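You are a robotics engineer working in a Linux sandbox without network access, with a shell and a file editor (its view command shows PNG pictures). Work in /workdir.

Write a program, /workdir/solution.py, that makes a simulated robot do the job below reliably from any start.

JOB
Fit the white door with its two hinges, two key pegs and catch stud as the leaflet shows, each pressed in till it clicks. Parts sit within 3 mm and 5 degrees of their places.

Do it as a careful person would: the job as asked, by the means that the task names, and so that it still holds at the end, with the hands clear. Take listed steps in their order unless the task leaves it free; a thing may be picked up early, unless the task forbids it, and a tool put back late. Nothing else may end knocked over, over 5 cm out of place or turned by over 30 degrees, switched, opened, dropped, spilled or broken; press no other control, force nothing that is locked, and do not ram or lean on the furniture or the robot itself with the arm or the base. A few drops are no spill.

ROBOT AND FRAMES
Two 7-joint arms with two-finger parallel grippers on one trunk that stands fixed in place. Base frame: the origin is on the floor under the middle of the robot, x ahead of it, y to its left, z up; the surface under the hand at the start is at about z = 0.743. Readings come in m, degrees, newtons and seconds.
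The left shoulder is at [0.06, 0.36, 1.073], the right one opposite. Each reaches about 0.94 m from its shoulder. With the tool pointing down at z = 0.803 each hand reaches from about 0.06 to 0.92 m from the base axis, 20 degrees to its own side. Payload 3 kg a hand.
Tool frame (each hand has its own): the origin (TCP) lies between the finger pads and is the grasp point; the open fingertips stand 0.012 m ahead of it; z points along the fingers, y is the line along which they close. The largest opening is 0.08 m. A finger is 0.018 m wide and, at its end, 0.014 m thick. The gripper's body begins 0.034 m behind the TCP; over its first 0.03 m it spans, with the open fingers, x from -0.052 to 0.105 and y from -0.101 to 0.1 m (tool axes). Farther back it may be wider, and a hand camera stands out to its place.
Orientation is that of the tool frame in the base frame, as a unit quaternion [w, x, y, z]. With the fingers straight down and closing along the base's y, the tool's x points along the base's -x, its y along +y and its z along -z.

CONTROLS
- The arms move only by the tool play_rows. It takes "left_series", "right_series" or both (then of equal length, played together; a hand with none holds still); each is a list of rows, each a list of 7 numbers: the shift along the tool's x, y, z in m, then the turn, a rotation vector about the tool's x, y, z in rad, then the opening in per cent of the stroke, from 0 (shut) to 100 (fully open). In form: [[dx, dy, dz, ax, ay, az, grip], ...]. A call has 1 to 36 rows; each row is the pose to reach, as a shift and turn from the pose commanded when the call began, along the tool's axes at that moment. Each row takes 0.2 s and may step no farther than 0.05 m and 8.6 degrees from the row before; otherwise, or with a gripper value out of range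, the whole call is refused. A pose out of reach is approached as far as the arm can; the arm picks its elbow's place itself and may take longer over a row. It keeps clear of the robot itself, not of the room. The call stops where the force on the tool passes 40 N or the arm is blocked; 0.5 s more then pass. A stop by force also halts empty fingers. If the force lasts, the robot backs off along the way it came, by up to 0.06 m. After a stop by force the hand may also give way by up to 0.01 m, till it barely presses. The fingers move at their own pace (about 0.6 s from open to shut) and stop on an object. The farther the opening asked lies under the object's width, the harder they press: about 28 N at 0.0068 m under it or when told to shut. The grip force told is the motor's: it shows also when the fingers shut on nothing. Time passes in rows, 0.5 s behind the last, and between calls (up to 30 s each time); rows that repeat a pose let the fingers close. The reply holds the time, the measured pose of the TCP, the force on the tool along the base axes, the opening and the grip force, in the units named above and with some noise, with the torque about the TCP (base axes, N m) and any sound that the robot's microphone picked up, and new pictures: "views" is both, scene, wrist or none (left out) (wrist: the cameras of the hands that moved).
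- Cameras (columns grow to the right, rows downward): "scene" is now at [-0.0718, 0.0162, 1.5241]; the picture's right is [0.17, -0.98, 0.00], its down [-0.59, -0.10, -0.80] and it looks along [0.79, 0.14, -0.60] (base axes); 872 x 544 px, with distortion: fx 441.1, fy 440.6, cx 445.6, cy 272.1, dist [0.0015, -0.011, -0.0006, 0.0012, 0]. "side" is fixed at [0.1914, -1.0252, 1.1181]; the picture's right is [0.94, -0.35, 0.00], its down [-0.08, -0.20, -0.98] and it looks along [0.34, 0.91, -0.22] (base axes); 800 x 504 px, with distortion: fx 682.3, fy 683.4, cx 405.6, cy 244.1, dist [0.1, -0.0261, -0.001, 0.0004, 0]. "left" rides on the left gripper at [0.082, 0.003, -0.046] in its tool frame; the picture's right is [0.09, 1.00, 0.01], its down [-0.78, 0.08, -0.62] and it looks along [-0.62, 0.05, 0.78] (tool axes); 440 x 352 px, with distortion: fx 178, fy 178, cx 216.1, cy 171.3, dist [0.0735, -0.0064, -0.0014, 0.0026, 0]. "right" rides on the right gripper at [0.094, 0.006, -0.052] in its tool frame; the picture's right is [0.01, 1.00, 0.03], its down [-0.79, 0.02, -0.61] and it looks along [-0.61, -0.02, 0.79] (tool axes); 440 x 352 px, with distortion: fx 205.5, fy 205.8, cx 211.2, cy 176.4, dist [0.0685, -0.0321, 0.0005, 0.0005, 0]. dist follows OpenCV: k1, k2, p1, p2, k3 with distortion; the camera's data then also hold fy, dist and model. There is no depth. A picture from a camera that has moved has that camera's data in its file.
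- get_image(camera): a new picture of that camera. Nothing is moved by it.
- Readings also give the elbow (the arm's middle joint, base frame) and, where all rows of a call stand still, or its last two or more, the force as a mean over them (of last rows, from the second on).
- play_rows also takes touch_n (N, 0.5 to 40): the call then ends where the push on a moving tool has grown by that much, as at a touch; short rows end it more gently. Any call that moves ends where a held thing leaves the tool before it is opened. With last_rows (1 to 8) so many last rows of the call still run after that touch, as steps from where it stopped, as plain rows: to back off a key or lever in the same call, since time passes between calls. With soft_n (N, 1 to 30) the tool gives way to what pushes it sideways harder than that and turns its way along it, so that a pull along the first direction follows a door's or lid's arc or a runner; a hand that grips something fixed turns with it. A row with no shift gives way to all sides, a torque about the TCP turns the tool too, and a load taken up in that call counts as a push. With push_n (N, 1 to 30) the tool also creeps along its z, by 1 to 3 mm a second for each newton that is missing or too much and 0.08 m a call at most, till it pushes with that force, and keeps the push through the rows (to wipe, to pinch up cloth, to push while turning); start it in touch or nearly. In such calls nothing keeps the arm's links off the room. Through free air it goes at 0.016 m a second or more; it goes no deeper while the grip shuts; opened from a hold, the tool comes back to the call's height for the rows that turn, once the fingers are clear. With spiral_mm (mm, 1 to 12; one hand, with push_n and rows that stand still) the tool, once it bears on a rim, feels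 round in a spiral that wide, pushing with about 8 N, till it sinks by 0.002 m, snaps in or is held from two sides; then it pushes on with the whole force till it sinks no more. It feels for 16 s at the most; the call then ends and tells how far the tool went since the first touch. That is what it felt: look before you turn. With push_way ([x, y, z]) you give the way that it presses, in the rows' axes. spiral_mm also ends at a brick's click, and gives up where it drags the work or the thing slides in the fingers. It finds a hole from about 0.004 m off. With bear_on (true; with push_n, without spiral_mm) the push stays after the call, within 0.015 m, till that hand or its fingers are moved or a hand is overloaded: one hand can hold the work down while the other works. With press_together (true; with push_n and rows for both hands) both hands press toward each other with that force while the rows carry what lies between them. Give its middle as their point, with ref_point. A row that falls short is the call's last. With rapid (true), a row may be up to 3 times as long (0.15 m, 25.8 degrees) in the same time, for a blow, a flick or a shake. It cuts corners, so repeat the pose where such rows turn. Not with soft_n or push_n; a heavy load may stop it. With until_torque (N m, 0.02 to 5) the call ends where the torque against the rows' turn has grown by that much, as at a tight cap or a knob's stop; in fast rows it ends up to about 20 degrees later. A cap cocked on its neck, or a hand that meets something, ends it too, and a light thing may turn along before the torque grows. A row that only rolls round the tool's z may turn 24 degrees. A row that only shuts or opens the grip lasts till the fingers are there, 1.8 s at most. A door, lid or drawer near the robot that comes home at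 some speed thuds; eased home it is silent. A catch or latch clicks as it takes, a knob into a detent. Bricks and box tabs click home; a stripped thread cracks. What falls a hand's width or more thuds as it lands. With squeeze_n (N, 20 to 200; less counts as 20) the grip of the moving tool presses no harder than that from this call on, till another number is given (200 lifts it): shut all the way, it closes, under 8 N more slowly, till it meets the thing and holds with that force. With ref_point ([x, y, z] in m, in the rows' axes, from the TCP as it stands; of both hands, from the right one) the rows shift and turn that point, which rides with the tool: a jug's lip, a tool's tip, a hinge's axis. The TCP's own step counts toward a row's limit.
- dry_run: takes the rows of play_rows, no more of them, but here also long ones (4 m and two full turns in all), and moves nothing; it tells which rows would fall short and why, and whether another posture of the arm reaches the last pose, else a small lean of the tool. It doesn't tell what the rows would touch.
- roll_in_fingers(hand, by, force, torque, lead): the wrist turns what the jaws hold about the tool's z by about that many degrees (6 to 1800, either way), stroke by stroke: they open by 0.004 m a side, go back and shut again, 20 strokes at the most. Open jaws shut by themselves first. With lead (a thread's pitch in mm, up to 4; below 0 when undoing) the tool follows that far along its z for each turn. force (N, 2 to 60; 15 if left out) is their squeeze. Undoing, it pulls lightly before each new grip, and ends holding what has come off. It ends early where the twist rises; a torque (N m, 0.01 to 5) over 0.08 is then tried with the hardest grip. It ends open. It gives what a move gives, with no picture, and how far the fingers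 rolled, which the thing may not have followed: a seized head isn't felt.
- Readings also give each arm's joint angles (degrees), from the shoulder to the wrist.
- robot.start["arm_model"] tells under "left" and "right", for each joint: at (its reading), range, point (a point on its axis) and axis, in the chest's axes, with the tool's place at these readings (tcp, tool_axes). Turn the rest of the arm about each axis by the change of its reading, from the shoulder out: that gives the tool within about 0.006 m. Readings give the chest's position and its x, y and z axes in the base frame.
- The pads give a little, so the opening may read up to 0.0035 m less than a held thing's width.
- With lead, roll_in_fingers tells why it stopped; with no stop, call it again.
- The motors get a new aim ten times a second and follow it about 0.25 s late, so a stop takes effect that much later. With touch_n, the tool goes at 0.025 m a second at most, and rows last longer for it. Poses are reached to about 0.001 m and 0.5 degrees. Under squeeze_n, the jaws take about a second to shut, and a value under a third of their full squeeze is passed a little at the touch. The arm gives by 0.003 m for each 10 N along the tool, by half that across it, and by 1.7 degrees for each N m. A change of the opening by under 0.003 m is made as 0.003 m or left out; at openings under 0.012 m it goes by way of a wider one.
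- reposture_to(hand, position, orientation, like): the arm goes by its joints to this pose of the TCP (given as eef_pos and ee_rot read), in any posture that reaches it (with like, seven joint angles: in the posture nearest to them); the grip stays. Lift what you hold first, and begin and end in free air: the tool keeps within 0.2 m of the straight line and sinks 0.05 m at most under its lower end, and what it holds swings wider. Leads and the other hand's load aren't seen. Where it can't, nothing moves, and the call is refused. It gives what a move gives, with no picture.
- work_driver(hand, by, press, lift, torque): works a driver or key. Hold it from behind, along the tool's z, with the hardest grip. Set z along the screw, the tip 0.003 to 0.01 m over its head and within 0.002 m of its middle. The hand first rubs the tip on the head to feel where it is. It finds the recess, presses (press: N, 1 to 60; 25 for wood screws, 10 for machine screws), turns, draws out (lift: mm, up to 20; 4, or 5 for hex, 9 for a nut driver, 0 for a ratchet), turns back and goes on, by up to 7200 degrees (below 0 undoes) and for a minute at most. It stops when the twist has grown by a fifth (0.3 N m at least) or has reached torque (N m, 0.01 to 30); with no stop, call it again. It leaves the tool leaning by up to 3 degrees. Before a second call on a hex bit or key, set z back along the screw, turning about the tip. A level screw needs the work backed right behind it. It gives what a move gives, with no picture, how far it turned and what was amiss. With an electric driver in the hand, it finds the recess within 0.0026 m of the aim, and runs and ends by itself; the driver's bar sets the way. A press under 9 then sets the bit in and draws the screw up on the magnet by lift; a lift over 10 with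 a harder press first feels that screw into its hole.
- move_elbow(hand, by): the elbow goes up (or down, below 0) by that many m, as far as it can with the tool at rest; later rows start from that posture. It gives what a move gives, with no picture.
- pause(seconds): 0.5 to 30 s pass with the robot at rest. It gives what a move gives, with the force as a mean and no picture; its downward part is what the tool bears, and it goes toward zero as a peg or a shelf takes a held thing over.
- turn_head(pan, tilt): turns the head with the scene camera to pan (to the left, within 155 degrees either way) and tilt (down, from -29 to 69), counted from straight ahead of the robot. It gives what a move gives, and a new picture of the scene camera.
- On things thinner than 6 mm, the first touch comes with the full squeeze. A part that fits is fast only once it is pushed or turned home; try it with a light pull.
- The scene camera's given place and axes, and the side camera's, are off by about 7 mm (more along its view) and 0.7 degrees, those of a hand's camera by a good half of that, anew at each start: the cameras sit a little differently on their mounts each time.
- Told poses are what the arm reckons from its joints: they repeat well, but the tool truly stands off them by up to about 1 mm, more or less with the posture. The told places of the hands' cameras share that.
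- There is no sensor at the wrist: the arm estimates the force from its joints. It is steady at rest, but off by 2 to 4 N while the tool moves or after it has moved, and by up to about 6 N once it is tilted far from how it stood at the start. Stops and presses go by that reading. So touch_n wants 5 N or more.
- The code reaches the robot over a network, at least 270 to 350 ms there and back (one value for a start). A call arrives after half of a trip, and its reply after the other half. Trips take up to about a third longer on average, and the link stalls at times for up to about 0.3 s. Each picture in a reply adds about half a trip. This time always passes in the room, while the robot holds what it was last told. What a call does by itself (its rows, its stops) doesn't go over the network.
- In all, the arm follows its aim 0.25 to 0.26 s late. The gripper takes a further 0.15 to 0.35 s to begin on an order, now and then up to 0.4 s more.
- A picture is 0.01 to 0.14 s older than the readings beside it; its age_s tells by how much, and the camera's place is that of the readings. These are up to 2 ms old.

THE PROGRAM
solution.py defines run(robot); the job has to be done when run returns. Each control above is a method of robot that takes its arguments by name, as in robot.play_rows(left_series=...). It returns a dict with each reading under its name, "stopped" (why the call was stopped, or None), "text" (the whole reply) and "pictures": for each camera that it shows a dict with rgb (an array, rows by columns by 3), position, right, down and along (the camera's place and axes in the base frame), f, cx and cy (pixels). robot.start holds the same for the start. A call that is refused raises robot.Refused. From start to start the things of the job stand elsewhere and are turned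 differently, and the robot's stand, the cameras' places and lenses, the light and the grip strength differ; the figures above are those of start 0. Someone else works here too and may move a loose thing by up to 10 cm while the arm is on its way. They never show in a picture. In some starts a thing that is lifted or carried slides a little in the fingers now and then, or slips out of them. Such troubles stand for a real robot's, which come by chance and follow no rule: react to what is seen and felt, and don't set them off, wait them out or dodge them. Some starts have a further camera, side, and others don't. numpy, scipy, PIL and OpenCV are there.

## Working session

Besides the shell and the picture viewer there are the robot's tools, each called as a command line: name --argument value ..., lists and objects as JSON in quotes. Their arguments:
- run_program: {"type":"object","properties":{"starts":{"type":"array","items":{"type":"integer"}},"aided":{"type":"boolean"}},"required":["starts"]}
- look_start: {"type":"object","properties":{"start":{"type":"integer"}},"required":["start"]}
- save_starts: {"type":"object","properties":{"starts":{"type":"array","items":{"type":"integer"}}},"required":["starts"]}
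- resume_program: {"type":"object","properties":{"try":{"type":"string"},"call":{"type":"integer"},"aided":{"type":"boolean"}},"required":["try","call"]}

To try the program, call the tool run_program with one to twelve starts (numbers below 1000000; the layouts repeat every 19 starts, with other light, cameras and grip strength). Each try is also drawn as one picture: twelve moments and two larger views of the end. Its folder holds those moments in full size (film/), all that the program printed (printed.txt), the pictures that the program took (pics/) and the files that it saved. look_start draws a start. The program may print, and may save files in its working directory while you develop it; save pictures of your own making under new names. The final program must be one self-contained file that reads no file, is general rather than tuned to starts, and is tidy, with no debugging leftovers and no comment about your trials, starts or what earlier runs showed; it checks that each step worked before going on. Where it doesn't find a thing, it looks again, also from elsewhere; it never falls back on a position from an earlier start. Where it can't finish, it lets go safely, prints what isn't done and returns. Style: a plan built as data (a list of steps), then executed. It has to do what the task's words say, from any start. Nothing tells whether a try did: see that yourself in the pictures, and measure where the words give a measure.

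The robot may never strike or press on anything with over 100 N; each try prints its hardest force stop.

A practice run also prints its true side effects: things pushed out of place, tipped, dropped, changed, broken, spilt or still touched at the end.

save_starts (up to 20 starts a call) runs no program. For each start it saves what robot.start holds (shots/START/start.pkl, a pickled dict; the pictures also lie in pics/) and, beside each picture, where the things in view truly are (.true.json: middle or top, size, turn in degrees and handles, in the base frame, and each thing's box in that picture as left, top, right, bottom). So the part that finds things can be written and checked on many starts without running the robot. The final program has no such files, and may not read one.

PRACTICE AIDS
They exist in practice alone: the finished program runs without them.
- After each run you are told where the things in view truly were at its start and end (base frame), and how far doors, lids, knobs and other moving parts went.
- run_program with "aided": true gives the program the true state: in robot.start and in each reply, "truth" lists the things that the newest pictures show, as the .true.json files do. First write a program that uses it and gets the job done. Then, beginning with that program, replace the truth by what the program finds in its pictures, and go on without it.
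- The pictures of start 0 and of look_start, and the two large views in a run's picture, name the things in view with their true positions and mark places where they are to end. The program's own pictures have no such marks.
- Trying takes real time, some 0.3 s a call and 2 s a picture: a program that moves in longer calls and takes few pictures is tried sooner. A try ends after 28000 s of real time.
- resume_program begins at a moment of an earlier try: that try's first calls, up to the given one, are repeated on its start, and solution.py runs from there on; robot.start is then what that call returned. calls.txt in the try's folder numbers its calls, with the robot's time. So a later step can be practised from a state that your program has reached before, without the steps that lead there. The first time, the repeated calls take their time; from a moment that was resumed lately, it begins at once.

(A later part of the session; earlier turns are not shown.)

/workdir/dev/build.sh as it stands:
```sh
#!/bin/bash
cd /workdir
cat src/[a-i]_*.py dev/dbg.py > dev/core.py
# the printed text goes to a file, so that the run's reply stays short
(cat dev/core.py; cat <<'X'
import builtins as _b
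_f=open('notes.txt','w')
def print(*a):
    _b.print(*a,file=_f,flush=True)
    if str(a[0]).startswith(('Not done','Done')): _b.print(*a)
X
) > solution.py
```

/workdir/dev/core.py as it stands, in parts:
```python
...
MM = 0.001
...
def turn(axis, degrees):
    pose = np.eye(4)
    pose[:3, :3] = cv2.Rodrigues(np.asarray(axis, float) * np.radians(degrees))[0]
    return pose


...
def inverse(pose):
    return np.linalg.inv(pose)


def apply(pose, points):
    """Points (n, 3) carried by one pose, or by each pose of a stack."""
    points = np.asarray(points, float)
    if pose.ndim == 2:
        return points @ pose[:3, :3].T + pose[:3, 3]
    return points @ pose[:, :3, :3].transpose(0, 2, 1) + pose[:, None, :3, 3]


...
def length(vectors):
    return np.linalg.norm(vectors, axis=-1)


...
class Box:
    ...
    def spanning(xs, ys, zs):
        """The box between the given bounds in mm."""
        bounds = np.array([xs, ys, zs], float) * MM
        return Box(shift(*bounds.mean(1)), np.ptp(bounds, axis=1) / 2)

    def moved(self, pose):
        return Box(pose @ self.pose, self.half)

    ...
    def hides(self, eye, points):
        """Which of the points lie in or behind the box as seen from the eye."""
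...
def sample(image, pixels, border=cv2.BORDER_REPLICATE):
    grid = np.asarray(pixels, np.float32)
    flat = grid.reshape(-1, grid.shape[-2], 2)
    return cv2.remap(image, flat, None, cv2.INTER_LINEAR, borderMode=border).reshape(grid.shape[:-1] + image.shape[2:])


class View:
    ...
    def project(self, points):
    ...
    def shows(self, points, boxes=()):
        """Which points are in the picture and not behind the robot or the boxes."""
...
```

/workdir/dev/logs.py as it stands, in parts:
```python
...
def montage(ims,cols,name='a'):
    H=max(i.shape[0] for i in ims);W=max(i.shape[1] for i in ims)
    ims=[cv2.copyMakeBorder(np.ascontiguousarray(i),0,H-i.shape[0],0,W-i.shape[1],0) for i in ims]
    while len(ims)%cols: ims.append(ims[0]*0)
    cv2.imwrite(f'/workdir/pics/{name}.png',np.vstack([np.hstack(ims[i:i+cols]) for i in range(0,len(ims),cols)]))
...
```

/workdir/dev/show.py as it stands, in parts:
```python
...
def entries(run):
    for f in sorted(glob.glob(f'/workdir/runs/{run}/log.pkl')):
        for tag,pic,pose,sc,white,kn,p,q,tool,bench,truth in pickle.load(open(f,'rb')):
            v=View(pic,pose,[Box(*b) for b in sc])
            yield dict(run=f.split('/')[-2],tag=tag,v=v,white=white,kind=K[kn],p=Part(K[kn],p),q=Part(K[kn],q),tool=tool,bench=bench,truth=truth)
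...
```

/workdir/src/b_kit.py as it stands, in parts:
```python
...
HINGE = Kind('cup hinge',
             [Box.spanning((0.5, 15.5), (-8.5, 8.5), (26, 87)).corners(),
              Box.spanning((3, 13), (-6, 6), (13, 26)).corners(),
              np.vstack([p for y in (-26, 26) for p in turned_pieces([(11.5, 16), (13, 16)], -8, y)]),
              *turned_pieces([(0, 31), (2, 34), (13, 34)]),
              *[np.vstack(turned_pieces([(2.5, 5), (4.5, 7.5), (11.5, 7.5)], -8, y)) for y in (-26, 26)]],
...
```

```bash
cd /workdir && cat dev/logs.py dev/show.py dev/sv.py dev/off.py dev/t5.py dev/t6.py dev/t_find.py; ls runs; du -sh runs; df -h . | tail -1
```

```text
import pickle,glob
from core import *
def load(s):
    f=(glob.glob(f'/workdir/runs/00[678]_start{s}/log.pkl'))[0]
    log=pickle.load(open(f,'rb'))
    for h in('left','right'):
        for k in('cal','survey','close'):
            vs=[]
            for pic,pose,sc in log[h][k]:
                v=View(pic,pose); v.screens=[Box(*b) for b in sc]; vs.append(v)
            log[h][k]=vs
    if s in(7,14):
        d=log['right']; old=[v.pose for v in d['cal']]
        b,fix,n,e=calibrate(d['cal'],log['left']['bench'])
        for v in d['survey']+d['close']:
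            v.pose=inverse(b)@told_camera(v.picture)@fix
        for v in d['cal']+d['survey']+d['close']: v.screens=[x.moved(inverse(b)@d['bench']) for x in v.screens]
        d['bench'],d['fix']=b,fix
    return log
def plane(v,pose,xs,ys,cell):
    g=level_grid(xs,ys,0,cell)
    uv=v.project(apply(pose,g)).astype(np.float32)
    return cv2.remap(np.ascontiguousarray(v.picture['rgb'][:,:,::-1]),uv,None,cv2.INTER_CUBIC)
def montage(ims,cols,name='a'):
    H=max(i.shape[0] for i in ims);W=max(i.shape[1] for i in ims)
    ims=[cv2.copyMakeBorder(np.ascontiguousarray(i),0,H-i.shape[0],0,W-i.shape[1],0) for i in ims]
    while len(ims)%cols: ims.append(ims[0]*0)
    cv2.imwrite(f'/workdir/pics/{name}.png',np.vstack([np.hstack(ims[i:i+cols]) for i in range(0,len(ims),cols)]))
S=list(range(19))
def old(n,log,run='003_start1'):
    r=pickle.load(open(glob.glob(f'/workdir/runs/{run}/{n}*.pkl')[0],'rb'))
    h,pic=list(r['pictures'].items())[0]
    return View(pic,inverse(log[h]['bench'])@told_camera(pic)@log[h]['fix'])
def gridded(im,xs,ys,cell,step=0.005):
    im=im.copy()
    for x in np.arange(np.ceil(xs[0]/step)*step,xs[1],step):
        r=int(round((x-xs[0])/cell)); cv2.putText(im,'%d'%round(x*1000),(0,r+4),0,0.35,(0,255,255))
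        for y in np.arange(np.ceil(ys[0]/step)*step,ys[1],step):
            c=int(round((y-ys[0])/cell)); cv2.circle(im,(c,r),1,(0,0,255)); cv2.putText(im,'%d'%round(y*1000),(c-8,10),0,0.35,(0,255,255))
    return im
def draw(v,parts,r=55,sc=3,covers=()):
    c=v.project(parts[0].middle)
    M=np.array([[sc,0,sc*(r-c[0])],[0,sc,sc*(r-c[1])]])
    im=cv2.warpAffine(np.ascontiguousarray(v.picture['rgb'][:,:,::-1]),M,(2*r*sc,2*r*sc),flags=cv2.INTER_CUBIC)
    for p,col in zip(parts,[(0,0,255),(255,255,0),(255,0,255)]):
        pts,_=outline(v,p.kind,p.pose); P=apply(p.pose,pts); P=P[v.shows(P,covers)]
        for q in v.project(P):
            q=((q-c+r)*sc).round().astype(int)
            if (q>=0).all() and (q<2*r*sc).all(): im[q[1],q[0]]=col; im[q[1],q[0]-1]=col
    return im
from logs import *
import sys,re
K={k.name:k for k in COUNTS}
def entries(run):
    for f in sorted(glob.glob(f'/workdir/runs/{run}/log.pkl')):
        for tag,pic,pose,sc,white,kn,p,q,tool,bench,truth in pickle.load(open(f,'rb')):
            v=View(pic,pose,[Box(*b) for b in sc])
            yield dict(run=f.split('/')[-2],tag=tag,v=v,white=white,kind=K[kn],p=Part(K[kn],p),q=Part(K[kn],q),tool=tool,bench=bench,truth=truth)
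if __name__=='__main__':
    ims=[]
    for e in entries(sys.argv[1]):
        if not re.search(sys.argv[2],e['tag']+' '+e['kind'].name): continue
        r=int(sys.argv[3]); im=draw(e['v'],[e['p'],e['q']],r,int(sys.argv[4])); cv2.putText(im,e['run'][9:]+' '+e['tag'],(5,15),0,0.5,(0,255,255)); ims.append(im)
    montage(ims[:24],min(len(ims),1900//ims[0].shape[1]))
from logs import *
import sys
K={k.name:k for k in COUNTS}
def surveys(run):
    for f in sorted(glob.glob(f'/workdir/runs/{run}/sv.pkl')):
        last=None
        for n,d in enumerate(pickle.load(open(f,'rb'))):
            key=sorted(tuple(np.round(t['centre'],2)) for t in d['truth'] if t['name'] in K)
            if key==last: continue
            last=key
            vs=[]
            for pic,pose,sc,w in d['views']:
                v=View(pic,pose,[Box(*b) for b in sc]); v.white=w; vs.append(v)
            fitted=[Part(K[n_],p) for n_,p in d['fitted']]
            tr=[(K[t['name']],apply(inverse(d['bench']),t['centre']),t['tilt']) for t in d['truth'] if t['name'] in K]
            tr=[t for t in tr if not any(length(t[1]-p.middle)<0.006 for p in fitted)]
            tr=[t for i,t in enumerate(tr) if not any(length(t[1]-u[1])<0.004 for u in tr[:i])]
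            yield f.split('/')[-2],n,vs,fitted,tr
if __name__=='__main__':
    ims=[]
    for run,n,vs,fitted,tr in surveys('012_start[0135]'):
        on=[t for t in tr if t[0] is HINGE and abs(t[1][1])<0.2]
        if not on: continue
        print(run,n,[((t[1]/MM).round(),t[2]) for t in on])
        for t in on[:1]:
            for v in sorted(vs,key=lambda v:length(v.eye-t[1]))[:2]:
                read_cues(v,v.white,[]); c=v.project(t[1]); r=55; M=np.array([[2,0,2*(r-c[0])],[0,2,2*(r-c[1])]])
                cu=(np.stack([v.cues[k] for k in(STUD,HINGE,PEG)],-1)*v.known[...,None]*255+(1-v.known[...,None])*80).astype(np.uint8)
                ims+=[cv2.warpAffine(np.ascontiguousarray(x),M,(4*r,4*r),flags=cv2.INTER_CUBIC) for x in (v.picture['rgb'][...,::-1],cu)]
    montage(ims[:32],8)
from core import *
import pickle,time,sys
np.set_printoptions(suppress=True,precision=3)
LAY=pickle.load(open('/workdir/dev/layouts.pkl','rb')); K={k.name:k for k in COUNTS}
class Rb: pass
def mkcell(s):
    r=Rb(); r.start=pickle.load(open(f'/workdir/shots/{s}/start.pkl','rb')); c=Cell(r); L=LAY[s]
    for a in c.arms.values():
        a.home=a.solve((shift(0.36, 0.35 * a.side - 0.05, 1.1) @ DOWN)[None],a.joints[None],30)[0][0]; a.bench=L['bench']
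    c.leaflet=LEAFLET.moved(L['leaflet']); c.unseen=[]
    for n,p in L['parts']:
        k=K[n]; m=apply(p,k.middle); c.loose.append(Part(k,k.resting(m[0],m[1],heading(-p[:3,2]))))
    return c
def gs(g):
    t=g.tool; p=apply(t,[0,0,PAD_MIDDLE])/MM
    return f"w{g.width/MM:.0f}z{p[2]:.0f}a{np.degrees(np.arctan2(-t[0,2],-t[2,2])):.0f}/{np.degrees(np.arcsin(t[1,2])):.0f}"
def cs(c): return f"{c.arm.name[0]}:{gs(c.grip)}->({c.place.middle[0]/MM:.0f},{c.place.middle[1]/MM:.0f},r{c.place.rest},{heading(-c.place.pose[:3,2] if c.place.rest==0 else c.place.pose[:3,0]):.0f})"
if __name__=='__main__':
  for s in map(int,sys.argv[1:]):
    c=mkcell(s)
    for kind,hole in [(STUD,STUD_HOLE)]+[(PEG,h) for h in PEG_HOLES]+[(HINGE,h) for h in CUP_HOLES]:
        t=time.time(); seat=Part(kind,kind.seat(hole),9)
        res=[(*plan_carries(c,p,seat),p) for p in c.loose if p.kind is kind]
        cost,ch,p=min(res,key=lambda r:r[0])
        print(s,kind.name[-4:],f'{time.time()-t:.0f}s',np.round([r[0] for r in res],1),' '.join(cs(x).split('->')[0] if x.place is seat else cs(x) for x in ch),flush=True)
        c.loose.remove(p); c.fitted.append(seat)
from show import *
ims=[]
for e in entries('015*'):
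    if e['kind'] is HINGE and e['tag'].startswith('look') and abs(e['p'].middle[1])<0.2:
        v=e['v']; c=v.project(e['p'].middle); r=62; sc=2.5; M=np.array([[sc,0,sc*(r-c[0])],[0,sc,sc*(r-c[1])]])
        im=cv2.warpAffine(np.ascontiguousarray(v.picture['rgb'][...,::-1]),M,(int(2*r*sc),)*2,flags=cv2.INTER_CUBIC); cv2.putText(im,e['run'][9:]+' '+e['tag'],(5,15),0,0.5,(0,0,255)); ims.append(im)
print(len(ims)); montage(ims[:9]+ims[13:34],6)
from show import *
ims=[]
E_=[e for e in entries('015*') if e['kind'] is HINGE and e['tag'].startswith('look')]
def get(r,t): return [e for e in E_ if e['run']==f'015_start{r}' and e['tag']==f'look{t}'][0]
c=0.00018
for r,t in((0,381),(1,286),(11,389)):
    e=get(r,t); xs,ys=(-0.03,0.03),(-0.04,0.04)
    ims.append(gridded(plane(e['v'],e['q'].pose@shift(z=0.0125),xs,ys,c),xs,ys,c))
for r,t in((0,381),(1,286),(11,389)):
    e=get(r,t); xs,ys=(0.01,0.095),(-0.02,0.02)
    ims.append(gridded(plane(e['v'],e['q'].pose@shift(x=0.0005)@turn(Y,-90),xs,ys,c),xs,ys,c))
for r,t in((0,231),(1,252),(0,302)):
    e=get(r,t); xs,ys=(-0.005,0.095),(-0.04,0.04)
    ims.append(gridded(plane(e['v'],e['p'].pose@shift(x=0.0155)@turn(Y,-90),xs,ys,c),xs,ys,c))
montage(ims,3)
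from logs import *
import time,sys
ims=[];cu=[]
for s in S:
    log=load(s)
    t=time.time(); lf=find_leaflet([v for h in('left','right') for v in (log[h]['cal'][0],log[h]['survey'][1])])
    print('start',s,'leaflet',lf[:2,3].round(3),heading(lf[:3,0]).round(1),round(time.time()-t,1))
    for h,kinds,ys in(('right',[STUD,PEG],(-0.5,0.0)),('left',[HINGE],(0,0.5))):
        d=log[h]; w=door_white(d['cal']); t=time.time()
        cov=[LEAFLET.moved(lf)]
        for v in d['survey']+d['close']: v.screens=[b.grown(0.002) for b in v.screens]; read_cues(v,w,cov)
        t1=time.time()
        ps=find_parts(d['survey'],kinds,(-0.21,0.28),ys,cov+JIG+RAILS)
        t2=time.time()
        tr=[(x['name'],apply(inverse(d['bench']),x['centre'])) for x in log['truth'] if x['name'] in [k.name for k in kinds]]
        out=''
        for p in ps:
            k=np.argmin([length(c-p.middle)+(n!=p.kind.name) for n,c in tr])
            f=fit_part(d['close'][2*k:2*k+2],p,cov+JIG+RAILS,(10,10,2,0,0,25))
            ok=length(tr[k][1]-p.middle)<0.006
            out+=f" | {p.kind.name[-4:]}{p.rest} {p.score:.2f}"+(f" {f.score:.2f} {((f.middle-tr[k][1])/MM).round(1)} {gap(f.pose,p.pose)[1]:.0f}" if ok else ' FALSE')
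            if ok and s in(0,2,13,14): ims+=[draw(v,[f],50,2) for v in d['close'][2*k:2*k+2]]
        print('  ',round(t1-t,1),round(t2-t1,1),out)
        if s in(2,14):
            v=d['survey'][0]; cu+=[v.picture['rgb'][...,::-1],(np.stack([v.cues[k] for k in(STUD,HINGE,PEG)],-1)*v.known[...,None]*255+(1-v.known[...,None])*80).astype(np.uint8)]
montage(ims,10,'a'); montage(cu,4,'b')
002_start1
003_start1
004_start1
006_start1
007_start0
007_start12
007_start13
007_start14
007_start15
007_start2
007_start3
007_start4
007_start5
007_start6
007_start7
007_start9
008_start10
008_start11
008_start16
008_start17
008_start18
008_start8
009_start0
009_start3
010_start3
011_start17
011_start3
012_start0
012_start1
012_start2
012_start3
012_start4
012_start5
013_start3
014_start10
015_start0
015_start1
015_start10
015_start11
015_start15
015_start2
015_start3
015_start9
016_start9
017_start9
1.7G	runs
/dev/vda        252G  3.3G   78G   5% /
```

```bash
cd /workdir && cut -c1-220 runs/015_start0/notes.txt | sed -n 1,200p
```

```text
  22 measured right 45 0.1583 0.0001337 [0.7293 0.1447 0.7432]
  42 measured left 38 0.1229 -0.0001071 [0.7292 0.1446 0.7434]
  69 survey peg0(-106,-296,85)0.79 stud0(-87,-398,-146)0.76 peg0(-116,-252,12)0.76 inge0(73,292,-149)0.53 inge0(-104,389,-136)0.48 stud0(48,293,-41)0.33 stud0(-114,369,116)0.31 stud0(275,161,-142)0.21
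  69 plan r:w16z17a90/0->stud0(-100,-120,-20) r:w16z20a40/0->stud0(-102,0,0)
  72 look r stud0(-87,-398,-146)0.73 d[ 0.   0.1 -0.4] r[0.2 0.  0. ] true[-0.  -0.4 -0.2] dtilt 0 w 0.0796
  75 hover r stud0(-87,-398,-146)0.77 d[ 0.  -0.1  0.3] r[-0.2 -0.  -0. ] true[-0.  -0.4  0.2] dtilt 0 w 0.0435
  79 shut r 0.016 F [-1. -1.  2.] w 0.0147 
  81 held r stud0(-88,-399,-146)0.48 d[ 0.1  0.2 -1.2] r[-0.3 -2.7 -0.1] true[ 0.  -0.1 -0. ] dtilt -0 w 0.0147
  83 held r stud0(-99,-120,-20)0.31 d[ 0.1  0.1 -1.4] r[-0.3 -4.1 -0. ] true[-0.1  0.3  0.4] dtilt 0 w 0.0147
  85 down r [0.5 0.6 0.4] F [-0. -1. -0.] w 0.0147 stopped in row 11 (right hand): touch
  91 hole right [ 0.  -0.1]
  94 look r stud0(-100,-122,-20)0.67 d[ 0.  -1.4 -0.6] r[0.3 0.  0. ] true[-0.2 -1.7 -0.6] dtilt 0 w 0.0798
  97 hover r stud0(-101,-121,-20)0.62 d[ 0.  -0.2  0.6] r[-0.1 -0.  -0. ] true[-0.2 -0.3 -0. ] dtilt 0 w 0.0437
 101 shut r 0.016 F [ 0. -1. -0.] w 0.0147 
 103 held r stud0(-102,-121,-19)0.51 d[-5.1 -0.2  1. ] r[0.5 7.1 0.1] true[-4.   0.3  0.4] dtilt -0 w 0.0145
 108 held r stud0(-95,0,-180)0.34 d[-7.1  0.2  0.9] r[-0.  10.6  0. ] true[-5.7  0.1  0.1] dtilt 1 w 0.0145
 111 entered r [ 0.5 -0.7  5.5] 0.0004742 F [-1. -1.  1.] w 0.0145 stopped in row 7 (right hand): touch
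 112 rim r [ 0.2 -0.3  5.4] 0.0005742 F [ 2. -4. 10.] w 0.0145 
 113 spiral r [-5.4  0.4 -1. ] 0.006974 F [ 0. -3.  2.] w 0.0143 the right tool went since the first touch: [-0.0056, -0.0003, -0.0065] | stopped in row 10 (right hand): it sank and bears again, or is held from two sides
 113 inserted r [-5.4  0.4 -1. ] 0.006974 F [ 0. -3.  2.] w 0.0143 the right tool went since the first touch: [-0.0056, -0.0003, -0.0065] | stopped in row 10 (right hand): it sank and bears again, or is held from two sid
 122 top r [0.5 0.9 1.5] F [-0. -4.  1.] w 0.0 stopped in row 16 (right hand): touch
 123 push r 12 F [ 0. -3. 12.] w 0.0 
 124 push r 18 F [-1. -3. 18.] w 0.0 
 125 push r 24 F [-1. -4. 26.] w 0.0 heard: snap
 125 top r [0.3 0.5 0. ] F [-1. -4. 26.] w 0.0 heard: snap
 126 RESULT catch stud True true[ 0.2 -0.7  0.3] dtilt 0
 127 plan r:w13z31a90/0->peg0(-100,-120,-0) l:w13z30a30/0->peg0(35,0,0)
 130 look r peg0(-106,-296,84)0.83 d[ 0.   0.1 -0. ] r[-0.1 -0.  -0. ] true[-0.4  0.3  0.4] dtilt -0 w 0.0798
 133 hover r peg0(-106,-295,84)0.88 d[ 0.  -0.1 -0.4] r[-0.3 -0.  -0. ] true[-0.4  0.2  0.4] dtilt -0 w 0.0409
 137 shut r 0.013 F [-0. -2.  1.] w 0.0115 
 139 held r peg0(-107,-295,84)0.64 d[ 0.3  0.1 -0. ] r[0.1 0.8 0. ] true[-0.   0.4 -0. ] dtilt 0 w 0.0115
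 141 held r peg0(-99,-120,0)0.68 d[ 0.5  0.2 -0.4] r[0.1 0.7 0. ] true[ 0.6 -0.2  0. ] dtilt 1 w 0.0115
 143 down r [ 0.1  0.3 -0.5] F [-1. -2.  2.] w 0.0115 stopped in row 11 (right hand): touch
 150 hole left [ 0.1 -0. ]
 153 look l peg0(-100,-120,0)0.79 d[ 0.   0.2 -0.5] r[ 0. -0.  0.] true[-1.1  0.5 -0.4] dtilt -0 w 0.0798
 156 hover l peg0(-100,-120,0)0.78 d[-0.  -0.2  0.6] r[ 0.1 -0.   0. ] true[-1.1  0.3  0.1] dtilt -0 w 0.0409
 160 shut l 0.013 F [ 1. -2.  2.] w 0.0122 
 162 held l peg0(-100,-120,-0)0.67 d[-2.   0.3 -0.1] r[-0.4 -3.7 -0.1] true[-1.  -0.2  0.2] dtilt -0 w 0.0122
 165 held l peg0(36,-1,135)0.40 d[-1.2  0.1  0.1] r[ 0.  -2.8 -0. ] true[-0.3  0.1  0.2] dtilt -0 w 0.0122
 168 entered l [-0.3 -0.3  7.9] 0.004105 F [0. 1. 5.] w 0.0122 stopped in row 11 (left hand): touch
 169 push l 12 F [-1. -2. 12.] w 0.0122 
 170 push l 18 F [ 2. -1. 16.] w 0.0122 
 171 push l 24 F [ 3. -2. 25.] w 0.0122 heard: snap
 171 inserted l [-0.7  0.5 -0.7] 0.0127 F [ 3. -2. 25.] w 0.0122 heard: snap
 173 RESULT key peg True true[0.3 0.5 0.1] dtilt 2
 174 plan l:w13z30a40/0->peg0(-35,0,0)
 180 hole left [ 0.2 -0. ]
 183 look l peg0(-117,-251,12)0.82 d[-0.   0.5  0.6] r[-0.2 -0.  -0. ] true[-0.9  0.5  0.6] dtilt -0 w 0.08
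 186 hover l peg0(-117,-252,12)0.86 d[ 0.  -0.4 -0.2] r[ 0.2 -0.   0. ] true[-0.9 -0.   0. ] dtilt -0 w 0.0409
 190 shut l 0.013 F [1. 1. 3.] w 0.0122 
 192 held l peg0(-116,-252,12)0.68 d[-0.7 -0.2 -0.7] r[ 0.  -3.9  0. ] true[-0.  -0.  -0.4] dtilt 1 w 0.0122
 197 held l peg0(-36,-1,-165)0.27 d[ 1.5  0.5 -0.2] r[-0.5  0.8 -0.1] true[-1.2  0.4 -0.9] dtilt 2 w 0.012
 200 entered l [-0.5 -0.4  7. ] 0.005005 F [-1.  2.  2.] w 0.012 stopped in row 12 (left hand): touch
 201 push l 12 F [ 1.  0. 12.] w 0.012 
 202 push l 18 F [ 3. -0. 18.] w 0.012 
 203 push l 24 F [ 2. -2. 24.] w 0.012 heard: snap
 203 inserted l [-1.9 -0.9  0.4] 0.0116 F [ 2. -2. 24.] w 0.012 heard: snap
 205 RESULT key peg True true[0.2 0.3 0.1] dtilt 0
 206 plan l:w17z42a102/0->inge0(0,89,-90) l:w17z72a72/0->inge1(-35,95,60) l:w17z64a-40/0->inge0(102,-130,0)
 212 look l inge0(73,291,-149)0.63 d[-0.   0.8 -0.2] r[ 0.1 -0.  -0. ] true[ 0.6 -0.1  0. ] dtilt 1 w 0.08
 215 hover l inge0(72,291,-149)0.52 d[-0.4 -0.1 -1.8] r[-0.2  0.   0.1] true[ 0.6 -0.9  0.3] dtilt 1 w 0.0451
 219 shut l 0.017 F [-1. -1.  1.] w 0.0179 
 221 held l inge0(74,291,-149)0.54 d[ 2.   0.3 -0.4] r[-0.4 -3.4 -0.2] true[ 0.4 -0.1  0.6] dtilt 1 w 0.0179
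 223 held l inge0(1,83,-90)0.43 d[-10.8   0.3  -4.3] r[ 0.3 -0.2  0.2] true[0.5 0.5 0.4] dtilt 1 w 0.0179
 225 down l [-0.2 -0.3 -1. ] F [-1.  0.  2.] w 0.0179 stopped in row 11 (left hand): touch
 231 look l inge0(0,90,-92)0.18 d[0.1 0.2 0.7] r[-1.9  0.   0.4] true[-0.5 -0.1  0.9] dtilt 1 w 0.0798
 234 hover l inge0(-0,93,-92)0.26 d[ 0.6 -0.7  2.9] r[-0.3  0.   0.1] true[-0.7 -0.3  0.2] dtilt 1 w 0.0449
 238 shut l 0.017 F [0. 0. 4.] w 0.0177 
 240 held l inge0(-1,87,-91)0.23 d[-4.7 -0.4 -1.3] r[-0.2  5.2  0.6] true[-0.8  0.3 -0.4] dtilt 1 w 0.0177
 243 held l inge0(-36,93,60)0.41 d[-2.3  0.5  1. ] r[-0.4  4.2 -0.1] true[-0.2 -0.1 -0.7] dtilt 1 w 0.0177
 245 down l [-0.   0.1  0.6] F [ 0. -0.  4.] w 0.0177 stopped in row 9 (left hand): touch
 254 hole left [ 0.2 -0.1]
 257 look l inge1(-34,97,60)0.34 d[ 2.3  0.2 -0. ] r[0.  0.  0.4] true[ 0.7 -0.1 -0.9] dtilt 0 w 0.0798
 261 hover l inge1(-35,96,61)0.26 d[-1.2  0.3  0. ] r[0.  0.  0.2] true[-1.6 -0.2 -0.9] dtilt 0 w 0.0446
 265 shut l 0.017 F [0. 0. 1.] w 0.0179 
 267 held l inge0(-34,96,60)0.43 d[ 0.1 -0.8  1.5] r[-0.4  0.6  0.2] true[-1.6  0.1 -0.4] dtilt -0 w 0.0179
 268 !! reposture_to stopped (left hand): the held thing left the tool
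 270 held l inge0(103,-128,-0)0.11 d[ 0.5  1.4 -2.5] r[ 0.7  0.9 -0.5] true[ -4.6  56.  -61. ] dtilt 90 w 0.0
fit the right hinge: the cup hinge has slipped out
 298 survey inge0(-104,389,-136)0.47 stud0(-112,367,-66)0.32 stud0(277,159,-165)0.29 stud0(64,-36,-19)0.25 inge2(113,-81,-28)0.24 stud0(250,155,-103)0.23 stud0(101,-60,141)0.21
 298 plan l:w17z42a117/0->inge0(0,89,-90) l:w17z72a72/0->inge1(-35,-95,-150) l:w17z64a-28/0->inge0(103,-130,0)
 302 look l inge0(-104,388,-136)0.62 d[-0.1  0.4 -0.4] r[-0.1  0.   0. ] true[ 0.5 -0.3  0.3] dtilt 1 w 0.0794
 305 hover l inge0(-104,388,-136)0.46 d[0.1 0.2 0.2] r[ 0.4 -0.  -0.1] true[ 0.6 -0.8  0.7] dtilt 1 w 0.0453
 309 shut l 0.017 F [-1.  0.  2.] w 0.0179 
 311 held l inge0(-103,388,-136)0.67 d[3.2 0.6 0.2] r[ 0.1 -1.2  0. ] true[0.1 0.2 0.9] dtilt 1 w 0.0179
 314 held l inge0(-1,87,-90)0.41 d[-3.3 -0.1 -1.3] r[ 0.1 -6.1 -0.1] true[0.9 0.4 0.9] dtilt 1 w 0.0179
 316 down l [-0.  -0.1 -1.1] F [-0.  0.  1.] w 0.0179 stopped in row 11 (left hand): touch
 322 look l inge2(6,107,-85)0.30 d[10.1  5.8 16.2] r[ 17.2  -7.3 178.5] true[-0.5 -0.1  0.9] dtilt 1 w 0.08
fit the right hinge: the left hand cannot get there
 349 survey inge0(3,89,-85)0.31 stud0(62,-36,-18)0.26 stud0(103,-61,-44)0.24 inge2(112,-81,-28)0.23 stud0(252,150,121)0.21
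 349 plan l:w17z57a72/0->inge1(-35,-95,-150) l:w17z64a-28/0->inge0(103,-130,0)
 353 look l inge0(3,89,-91)0.20 d[ 0.1 -0.3  0.4] r[-6.1  0.   1.3] true[ 1.4 -2.8  1. ] dtilt 1 w 0.08
 356 hover l inge0(1,87,-90)0.21 d[-0.4 -1.9 -1.7] r[ 1.   0.  -0.2] true[ 1.3 -2.6  0.3] dtilt 1 w 0.0451
 360 shut l 0.017 F [-0.  1.  4.] w 0.0179 
 362 held l inge0(3,99,-93)0.19 d[ 1.9  1.1 10.5] r[-1.2  4.3  0.2] true[ 0.3 -0.3  0.8] dtilt 1 w 0.0179
 367 held l inge0(-34,-94,-150)0.53 d[-1.2 -0.6 -0.2] r[-0.7  2.6 -0.1] true[ 0.7 -0.2  0.9] dtilt 1 w 0.0179
 369 down l [-0.3  0.1 -0.9] F [ 2. -0.  2.] w 0.0179 stopped in row 10 (left hand): touch
 378 hole left [-0.2 -0.2]
 381 look l inge1(-36,-95,-150)0.28 d[ 0.6 -0.1 -0. ] r[0.  0.  0.2] true[ 1.2  0.4 -0.9] dtilt 0 w 0.0798
 384 hover l inge1(-36,-96,-150)0.27 d[0.2 0.3 0. ] r[ 0.   0.  -0.1] true[ 0.6  0.5 -0.9] dtilt 0 w 0.0446
 388 shut l 0.017 F [ 0. -1.  3.] w 0.0179 
 390 held l inge0(-36,-96,-150)0.29 d[ 0.6  0.1 -1. ] r[-0.2 -1.4  0.1] true[-0.   0.6 -0. ] dtilt -0 w 0.0179
 393 held l inge0(102,-130,-0)0.29 d[-0.7  0.2 -0.8] r[-0.1 -0.5 -0.1] true[-0.2  0.5 -0.4] dtilt -0 w 0.0179
 396 entered l [-0.3 -0.5  1.4] 0.01006 F [-0.  1.  4.] w 0.0179 stopped in row 17 (left hand): touch
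 397 push l 12 F [ 0.  0. 11.] w 0.0179 
 398 push l 18 F [ 2. -0. 17.] w 0.0179 
 399 push l 24 F [ 3. -0. 23.] w 0.0179 heard: snap
 399 inserted l [-0.6 -0.3  0.3] 0.01116 F [ 3. -0. 23.] w 0.0179 heard: snap
 401 RESULT cup hinge True true[-0.  -0.5  0.6] dtilt 0
 402 plan 
 406 look l inge2(115,-82,-29)0.27 d[ 0.1  0.  -3.6] r[ 0.5 -0.   0. ] true[ 0.3  1.  16.2] dtilt -1 w 0.08
 406 plan 
 409 look l inge2(116,-83,-30)0.18 d[ 0.  -0.2 -0.8] r[ 1.9 -0.   0. ] true[ 0.2  1.2 19.8] dtilt -1 w 0.08
 415 shoved l [0.3 0.5 0.1] F [-0.  1.  3.] w 0.0 
 417 !! play_rows heard: pop
 422 look l inge2(130,-72,-31)0.17 d[ 0.   3.2 -1.9] r[1. 0. 0.] true[ 0.1 16.  25.5] dtilt -1 w 0.08
fit the left hinge: the cup hinge is not where it was
 449 survey stud0(133,-63,-39)0.35 stud0(279,159,-169)0.23 stud0(66,-38,-120)0.23 inge2(310,-475,2)0.23 stud0(103,-56,-22)0.22
 449 plan 
fit the left hinge: neither hand gets at the cup hinge
 477 survey stud0(131,-63,-30)0.33 stud0(64,-37,-113)0.26 stud0(95,-56,173)0.23 inge2(307,-476,1)0.22 stud0(255,152,118)0.22 stud0(273,161,-141)0.21 inge1(91,-118,-118)0.21
 477 plan 
fit the left hinge: neither hand gets at the cup hinge
 505 survey stud0(269,157,-169)0.30 stud0(66,-38,-126)0.24 stud0(102,-58,-29)0.23 stud0(299,141,17)0.22 inge1(91,-118,-117)0.22 inge2(310,-469,13)0.21 inge0(141,-82,-30)0.21
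 505 plan l:w15z64a-0/15->inge0(102,130,0)
 509 hole left [ 0.4 -1.1]
 512 look l inge1(127,-95,-11)0.42 d[-37.2  21.  -15.5] r[  0.    0.  106.2] true[ 6.4 14.5 -7.4] dtilt 0 w 0.08
fit the left hinge: the left hand cannot get there
 539 survey stud0(64,-40,60)0.22 inge1(92,-118,-117)0.22 stud0(101,-56,164)0.22 stud0(273,160,-146)0.21 stud0(76,-80,-159)0.21 inge0(137,-77,-17)0.20 inge2(309,-470,13)0.20
 539 plan l:w15z64a-0/28->inge0(103,129,0)
 543 hole left [ 0.5 -1. ]
 546 look l inge1(142,-87,-87)0.25 d[-50.4  30.4 -15.2] r[ 0.   0.  30.5] true[ 6.7 13.7 -7.1] dtilt 0 w 0.08
fit the left hinge: the left hand cannot get there
 573 survey stud0(65,-38,-119)0.24 inge1(92,-118,-117)0.23 stud0(275,160,175)0.22 stud0(104,-57,163)0.22 stud0(252,152,89)0.21 inge2(310,-469,13)0.20
 573 plan l:w15z64a-0/15->inge0(103,129,0)
 577 hole left [ 0.7 -1.2]
 580 look l inge1(92,-117,-115)0.21 d[-1.2 -0.4  0. ] r[0.  0.  2.3] true[ 6.5 13.9 -7. ] dtilt 0 w 0.08
 583 hover l inge1(89,-113,-121)0.18 d[-1.9 -5.   0. ] r[ 0.  0. -6.] true[ 8.3 13.9 -7. ] dtilt 0 w 0.043
 586 look l inge1(94,-117,-121)0.21 d[-1.   1.2  0. ] r[ 0.   0.  -5.9] true[ 8.3 13.9 -7. ] dtilt 0 w 0.08
 589 hover l inge1(89,-114,-124)0.12 d[-0.1 -5.4  0. ] r[ 0.   0.  -3.5] true[ 7.9 13.6 -7. ] dtilt 0 w 0.043
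 592 look l inge1(93,-116,-119)0.17 d[-0.5 -0.8  0. ] r[0.  0.  2.1] true[ 7.9 13.6 -7. ] dtilt 0 w 0.08
fit the left hinge: the cup hinge is not where it was
Not done: fit the left hinge
cpu 206
```

```bash
cd /workdir/dev && ./build.sh && python t5.py
```

```text
44
```

View /workdir/pics/a.png

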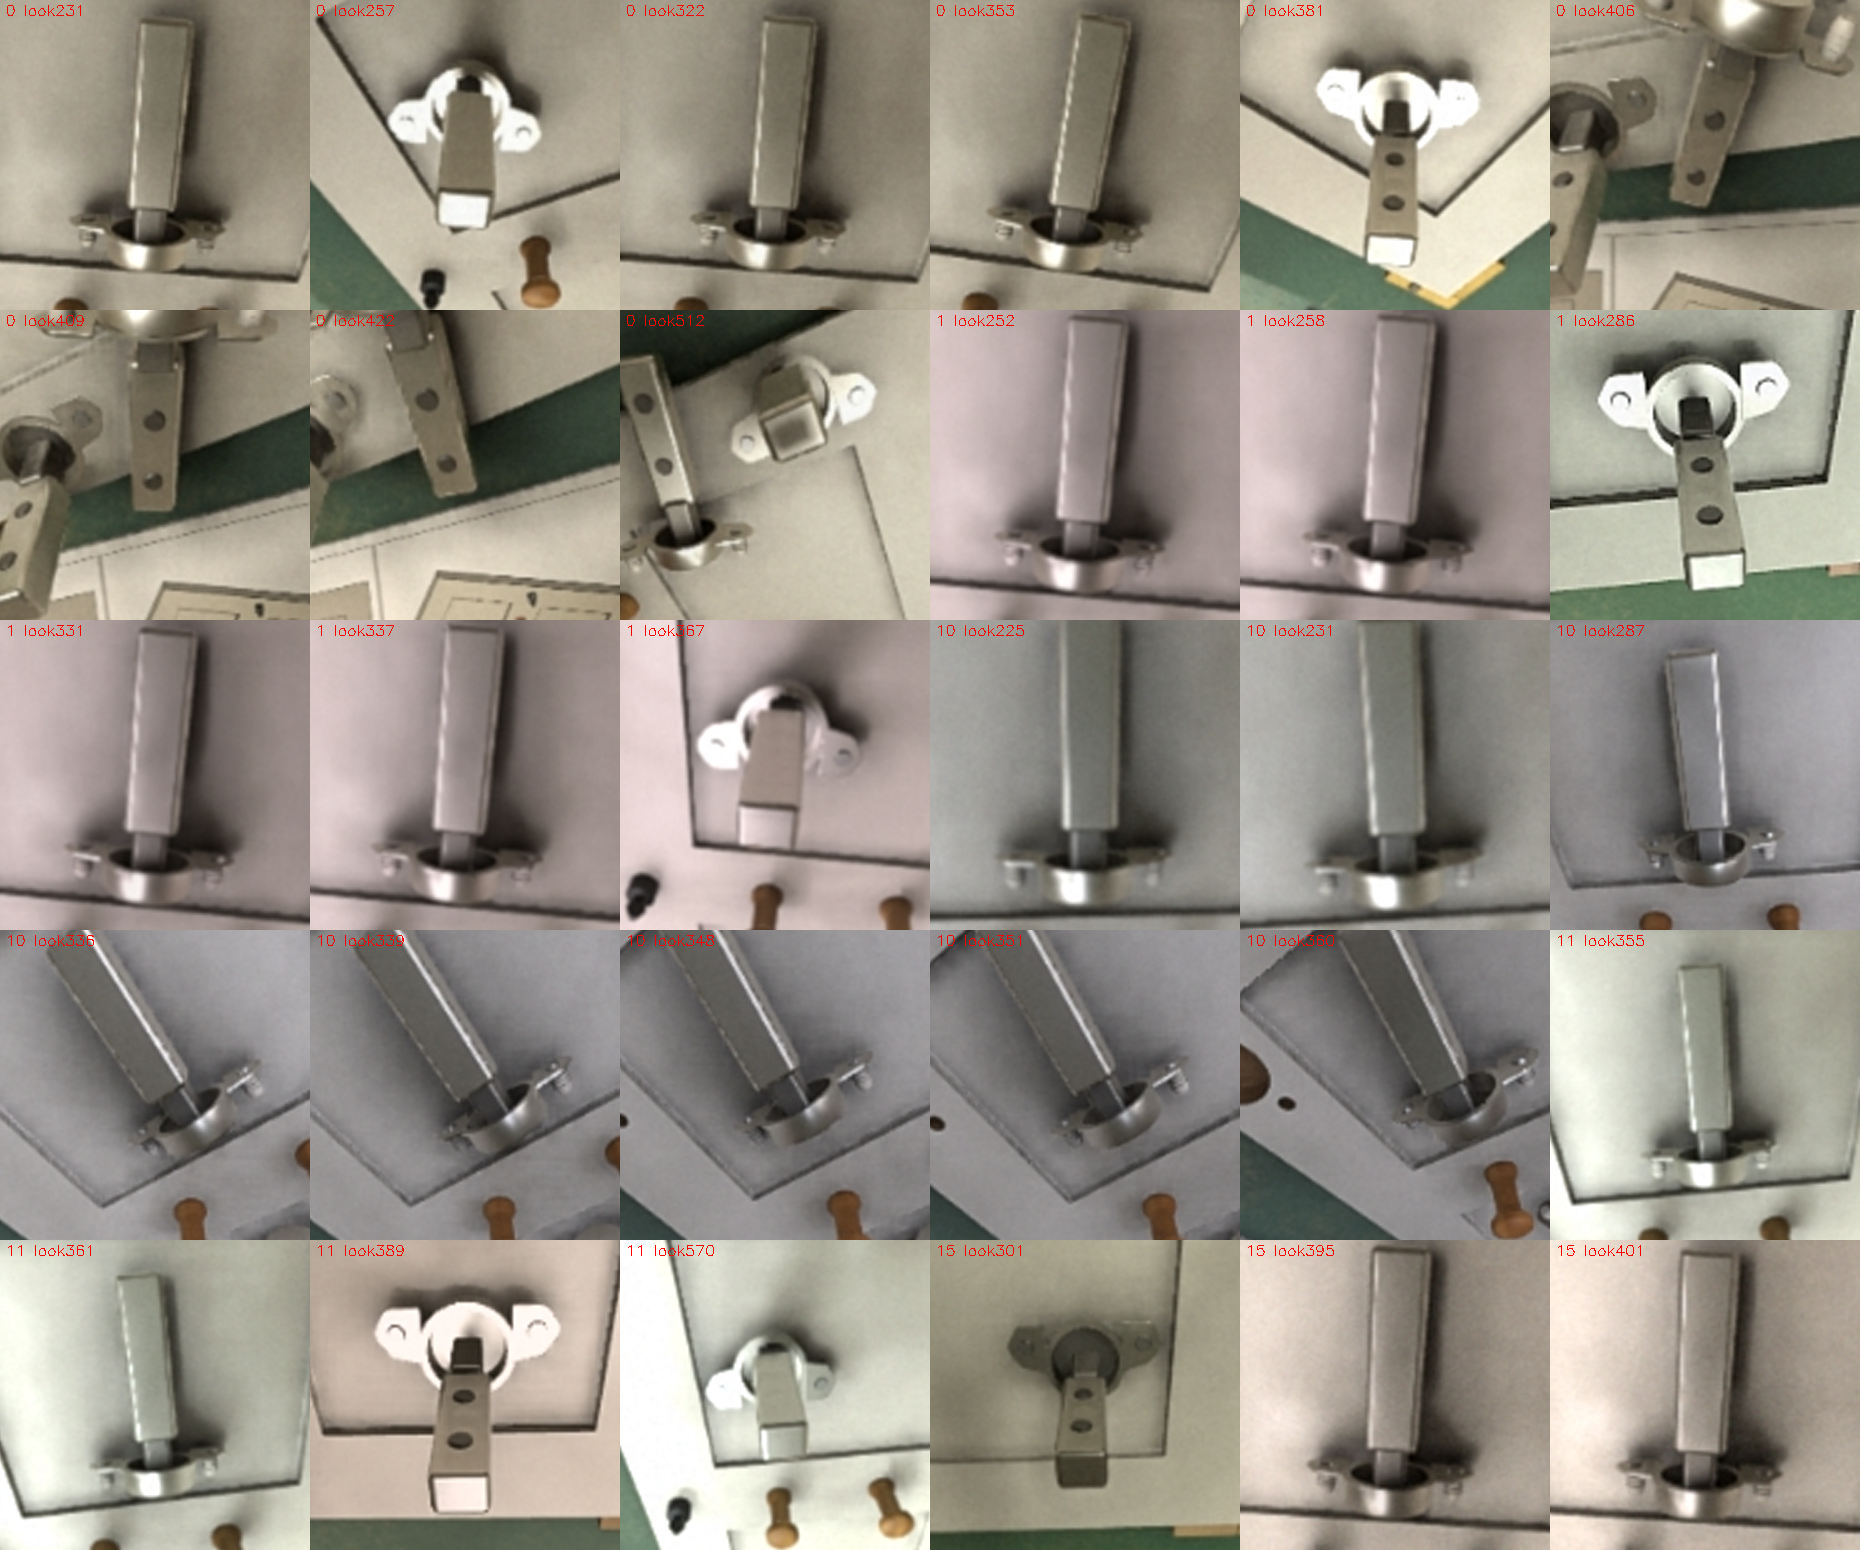

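```bash
cd /workdir/dev && cat > hw.py <<'EOF'
from logs import *
def wire(corners, closed=True, spacing=3.0):
    corners=np.array(corners,float)
    if closed: corners=np.vstack([corners,corners[:1]])
    run=np.r_[0,np.cumsum(length(np.diff(corners,axis=0)))]
    n=int(run[-1]/spacing); marks=(np.arange(n)+0.5)*run[-1]/n
    side=np.searchsorted(run,marks)-1
    along=np.diff(corners,axis=0)[side]/np.diff(run)[side,None]
    return np.hstack([(corners[side]+along*(marks-run[side])[:,None])*MM,along])
def circle(r): 
    a=np.linspace(0,2*np.pi,48,endpoint=False); return zip(r*np.cos(a),r*np.sin(a))
BAR=[(0.8,-8.2),(0.8,8.2),(15.2,8.2),(15.2,-8.2)]
WING=[(-17,17),(-16.5,26),(-12,32),(-7.5,34),(1,27),(4,17)]
EDGES=np.vstack([*[wire([(x,y,26.5),(x,y,87)],False) for x,y in BAR],
  *[wire([(x,y,z) for x,y in BAR]) for z in (26.5,86.7)],
  *[wire([(x,y,13),(x,y,26)],False) for x in (3,13) for y in (-6,6)],
  *[wire([(x,y,z) for x,y in circle(r)]) for r,z in ((17,1),(17.3,13))],
  *[wire([(x,s*y,12.5) for x,y in WING],False) for s in (-1,1)],
  *[wire([(0,y,z+dz) for y,dz in circle(3.5)]) for z in (44,70)]])
SOLID=[Box.spanning((1,15),(-8,8),(26.7,86.5)),Box.spanning((3.2,12.8),(-5.8,5.8),(10,27)),
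  *[Box.spanning((-16,16),(-4.3,4.3),(1,12)).moved(turn(Z,a)) for a in range(0,180,30)],Box.spanning((-15,0),(-27,27),(11.5,12.3))]
def read_edges(view,floor=0.025,s1=0.7,s2=1.0,s3=2.0):
    shade=np.log(view.rgb+30)
    gx,gy=(ndimage.gaussian_filter(shade,(s1,s1,0),order=o) for o in ((0,1,0),(1,0,0)))
    xx,yy,xy=(cv2.GaussianBlur(p.mean(2),(0,0),s2) for p in (gx*gx,gy*gy,gx*gy))
    spin=np.stack([xx-yy,2*xy],-1)
    power=xx+yy
    view.grain=spin/np.maximum(cv2.GaussianBlur(power,(0,0),s3)+floor**2+np.median(power),length(spin))[...,None]
    view.tensor=np.stack([xx,yy,2*xy],-1)
def seen_edges(eye):
    return EDGES[~np.any([b.hides(eye,EDGES[:,:3]) for b in SOLID],axis=0)]
def creases(view,pose):
    e=seen_edges(apply(inverse(pose),view.eye))
    p=apply(pose,e[:,:3]); along=view.project(apply(pose,e[:,:3]+MM*e[:,3:]))-view.project(p)
    keep=length(along)>0.4*MM*view.focus[0]/length(p-view.eye)
    return e[keep,:3],(along[:,::-1]*(1,-1)/length(along)[:,None])[keep]
def escore(views,pose,covers=()):
    s=[]
    for v in views:
        p,n=creases(v,pose); P=apply(pose,p); k=v.shows(P+0.02*(v.eye-P),covers)
        if k.sum()<2: continue
        g=sample(v.grain,v.project(P[k])); n=n[k]
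        s.append(g[:,0]*(n[:,0]**2-n[:,1]**2)+g[:,1]*2*n[:,0]*n[:,1])
    return np.concatenate(s).mean() if s else 0
def gim(v):
    g=v.grain; h=(np.arctan2(g[...,1],g[...,0])%(2*np.pi))/np.pi*90
    return cv2.cvtColor(np.stack([h,255+0*h,255*length(g).clip(0,1)],-1).astype(np.uint8),cv2.COLOR_HSV2BGR)
def crop(im,c,r,sc):
    M=np.array([[sc,0,sc*(r-c[0])],[0,sc,sc*(r-c[1])]]); return cv2.warpAffine(np.ascontiguousarray(im),M,(int(2*r*sc),)*2,flags=cv2.INTER_CUBIC)
def drawe(v,poses,r=60,sc=3,im=None):
    c=v.project(apply(poses[0],HINGE.middle)); im=crop(v.picture['rgb'][...,::-1] if im is None else im,c,r,sc)
    for pose,col in zip(poses,[(0,0,255),(255,255,0)]):
        for q in v.project(apply(pose,creases(v,pose)[0])):
            cv2.circle(im,tuple(int(x) for x in ((q-c+r)*sc).round()),1,col,-1)
    return im
if __name__=='__main__':
    from show import entries
    E_=[e for e in entries('015*') if e['kind'] is HINGE and e['tag'].startswith('look')]
    def get(r,t): return [e for e in E_ if e['run']==f'015_start{r}' and e['tag']==f'look{t}'][0]
    ims=[]; print(len(EDGES))
    for r,t in((0,231),(0,381),(0,302),(1,286),(10,225),(15,301)):
        e=get(r,t); v=e['v']; read_edges(v); pose=e['p'].pose
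        print(r,t,escore([v],pose),escore([v],e['q'].pose))
        ims+=[drawe(v,[pose],62,3.7),crop(gim(v),v.project(e['p'].middle),62,3.7)]
    montage(ims,4)
EOF
python hw.py
```

```text
249
0 231 0.6631921280015551 0.6444176559289829
0 381 0.580753152291376 0.6060978307600202
0 302 0.703528438182186 0.7223811254967624
1 286 0.47682305288447985 0.6258214600615187
10 225 0.5794773293790944 0.6366993388140926
15 301 0.6323688596659008 0.6488042591457175
```

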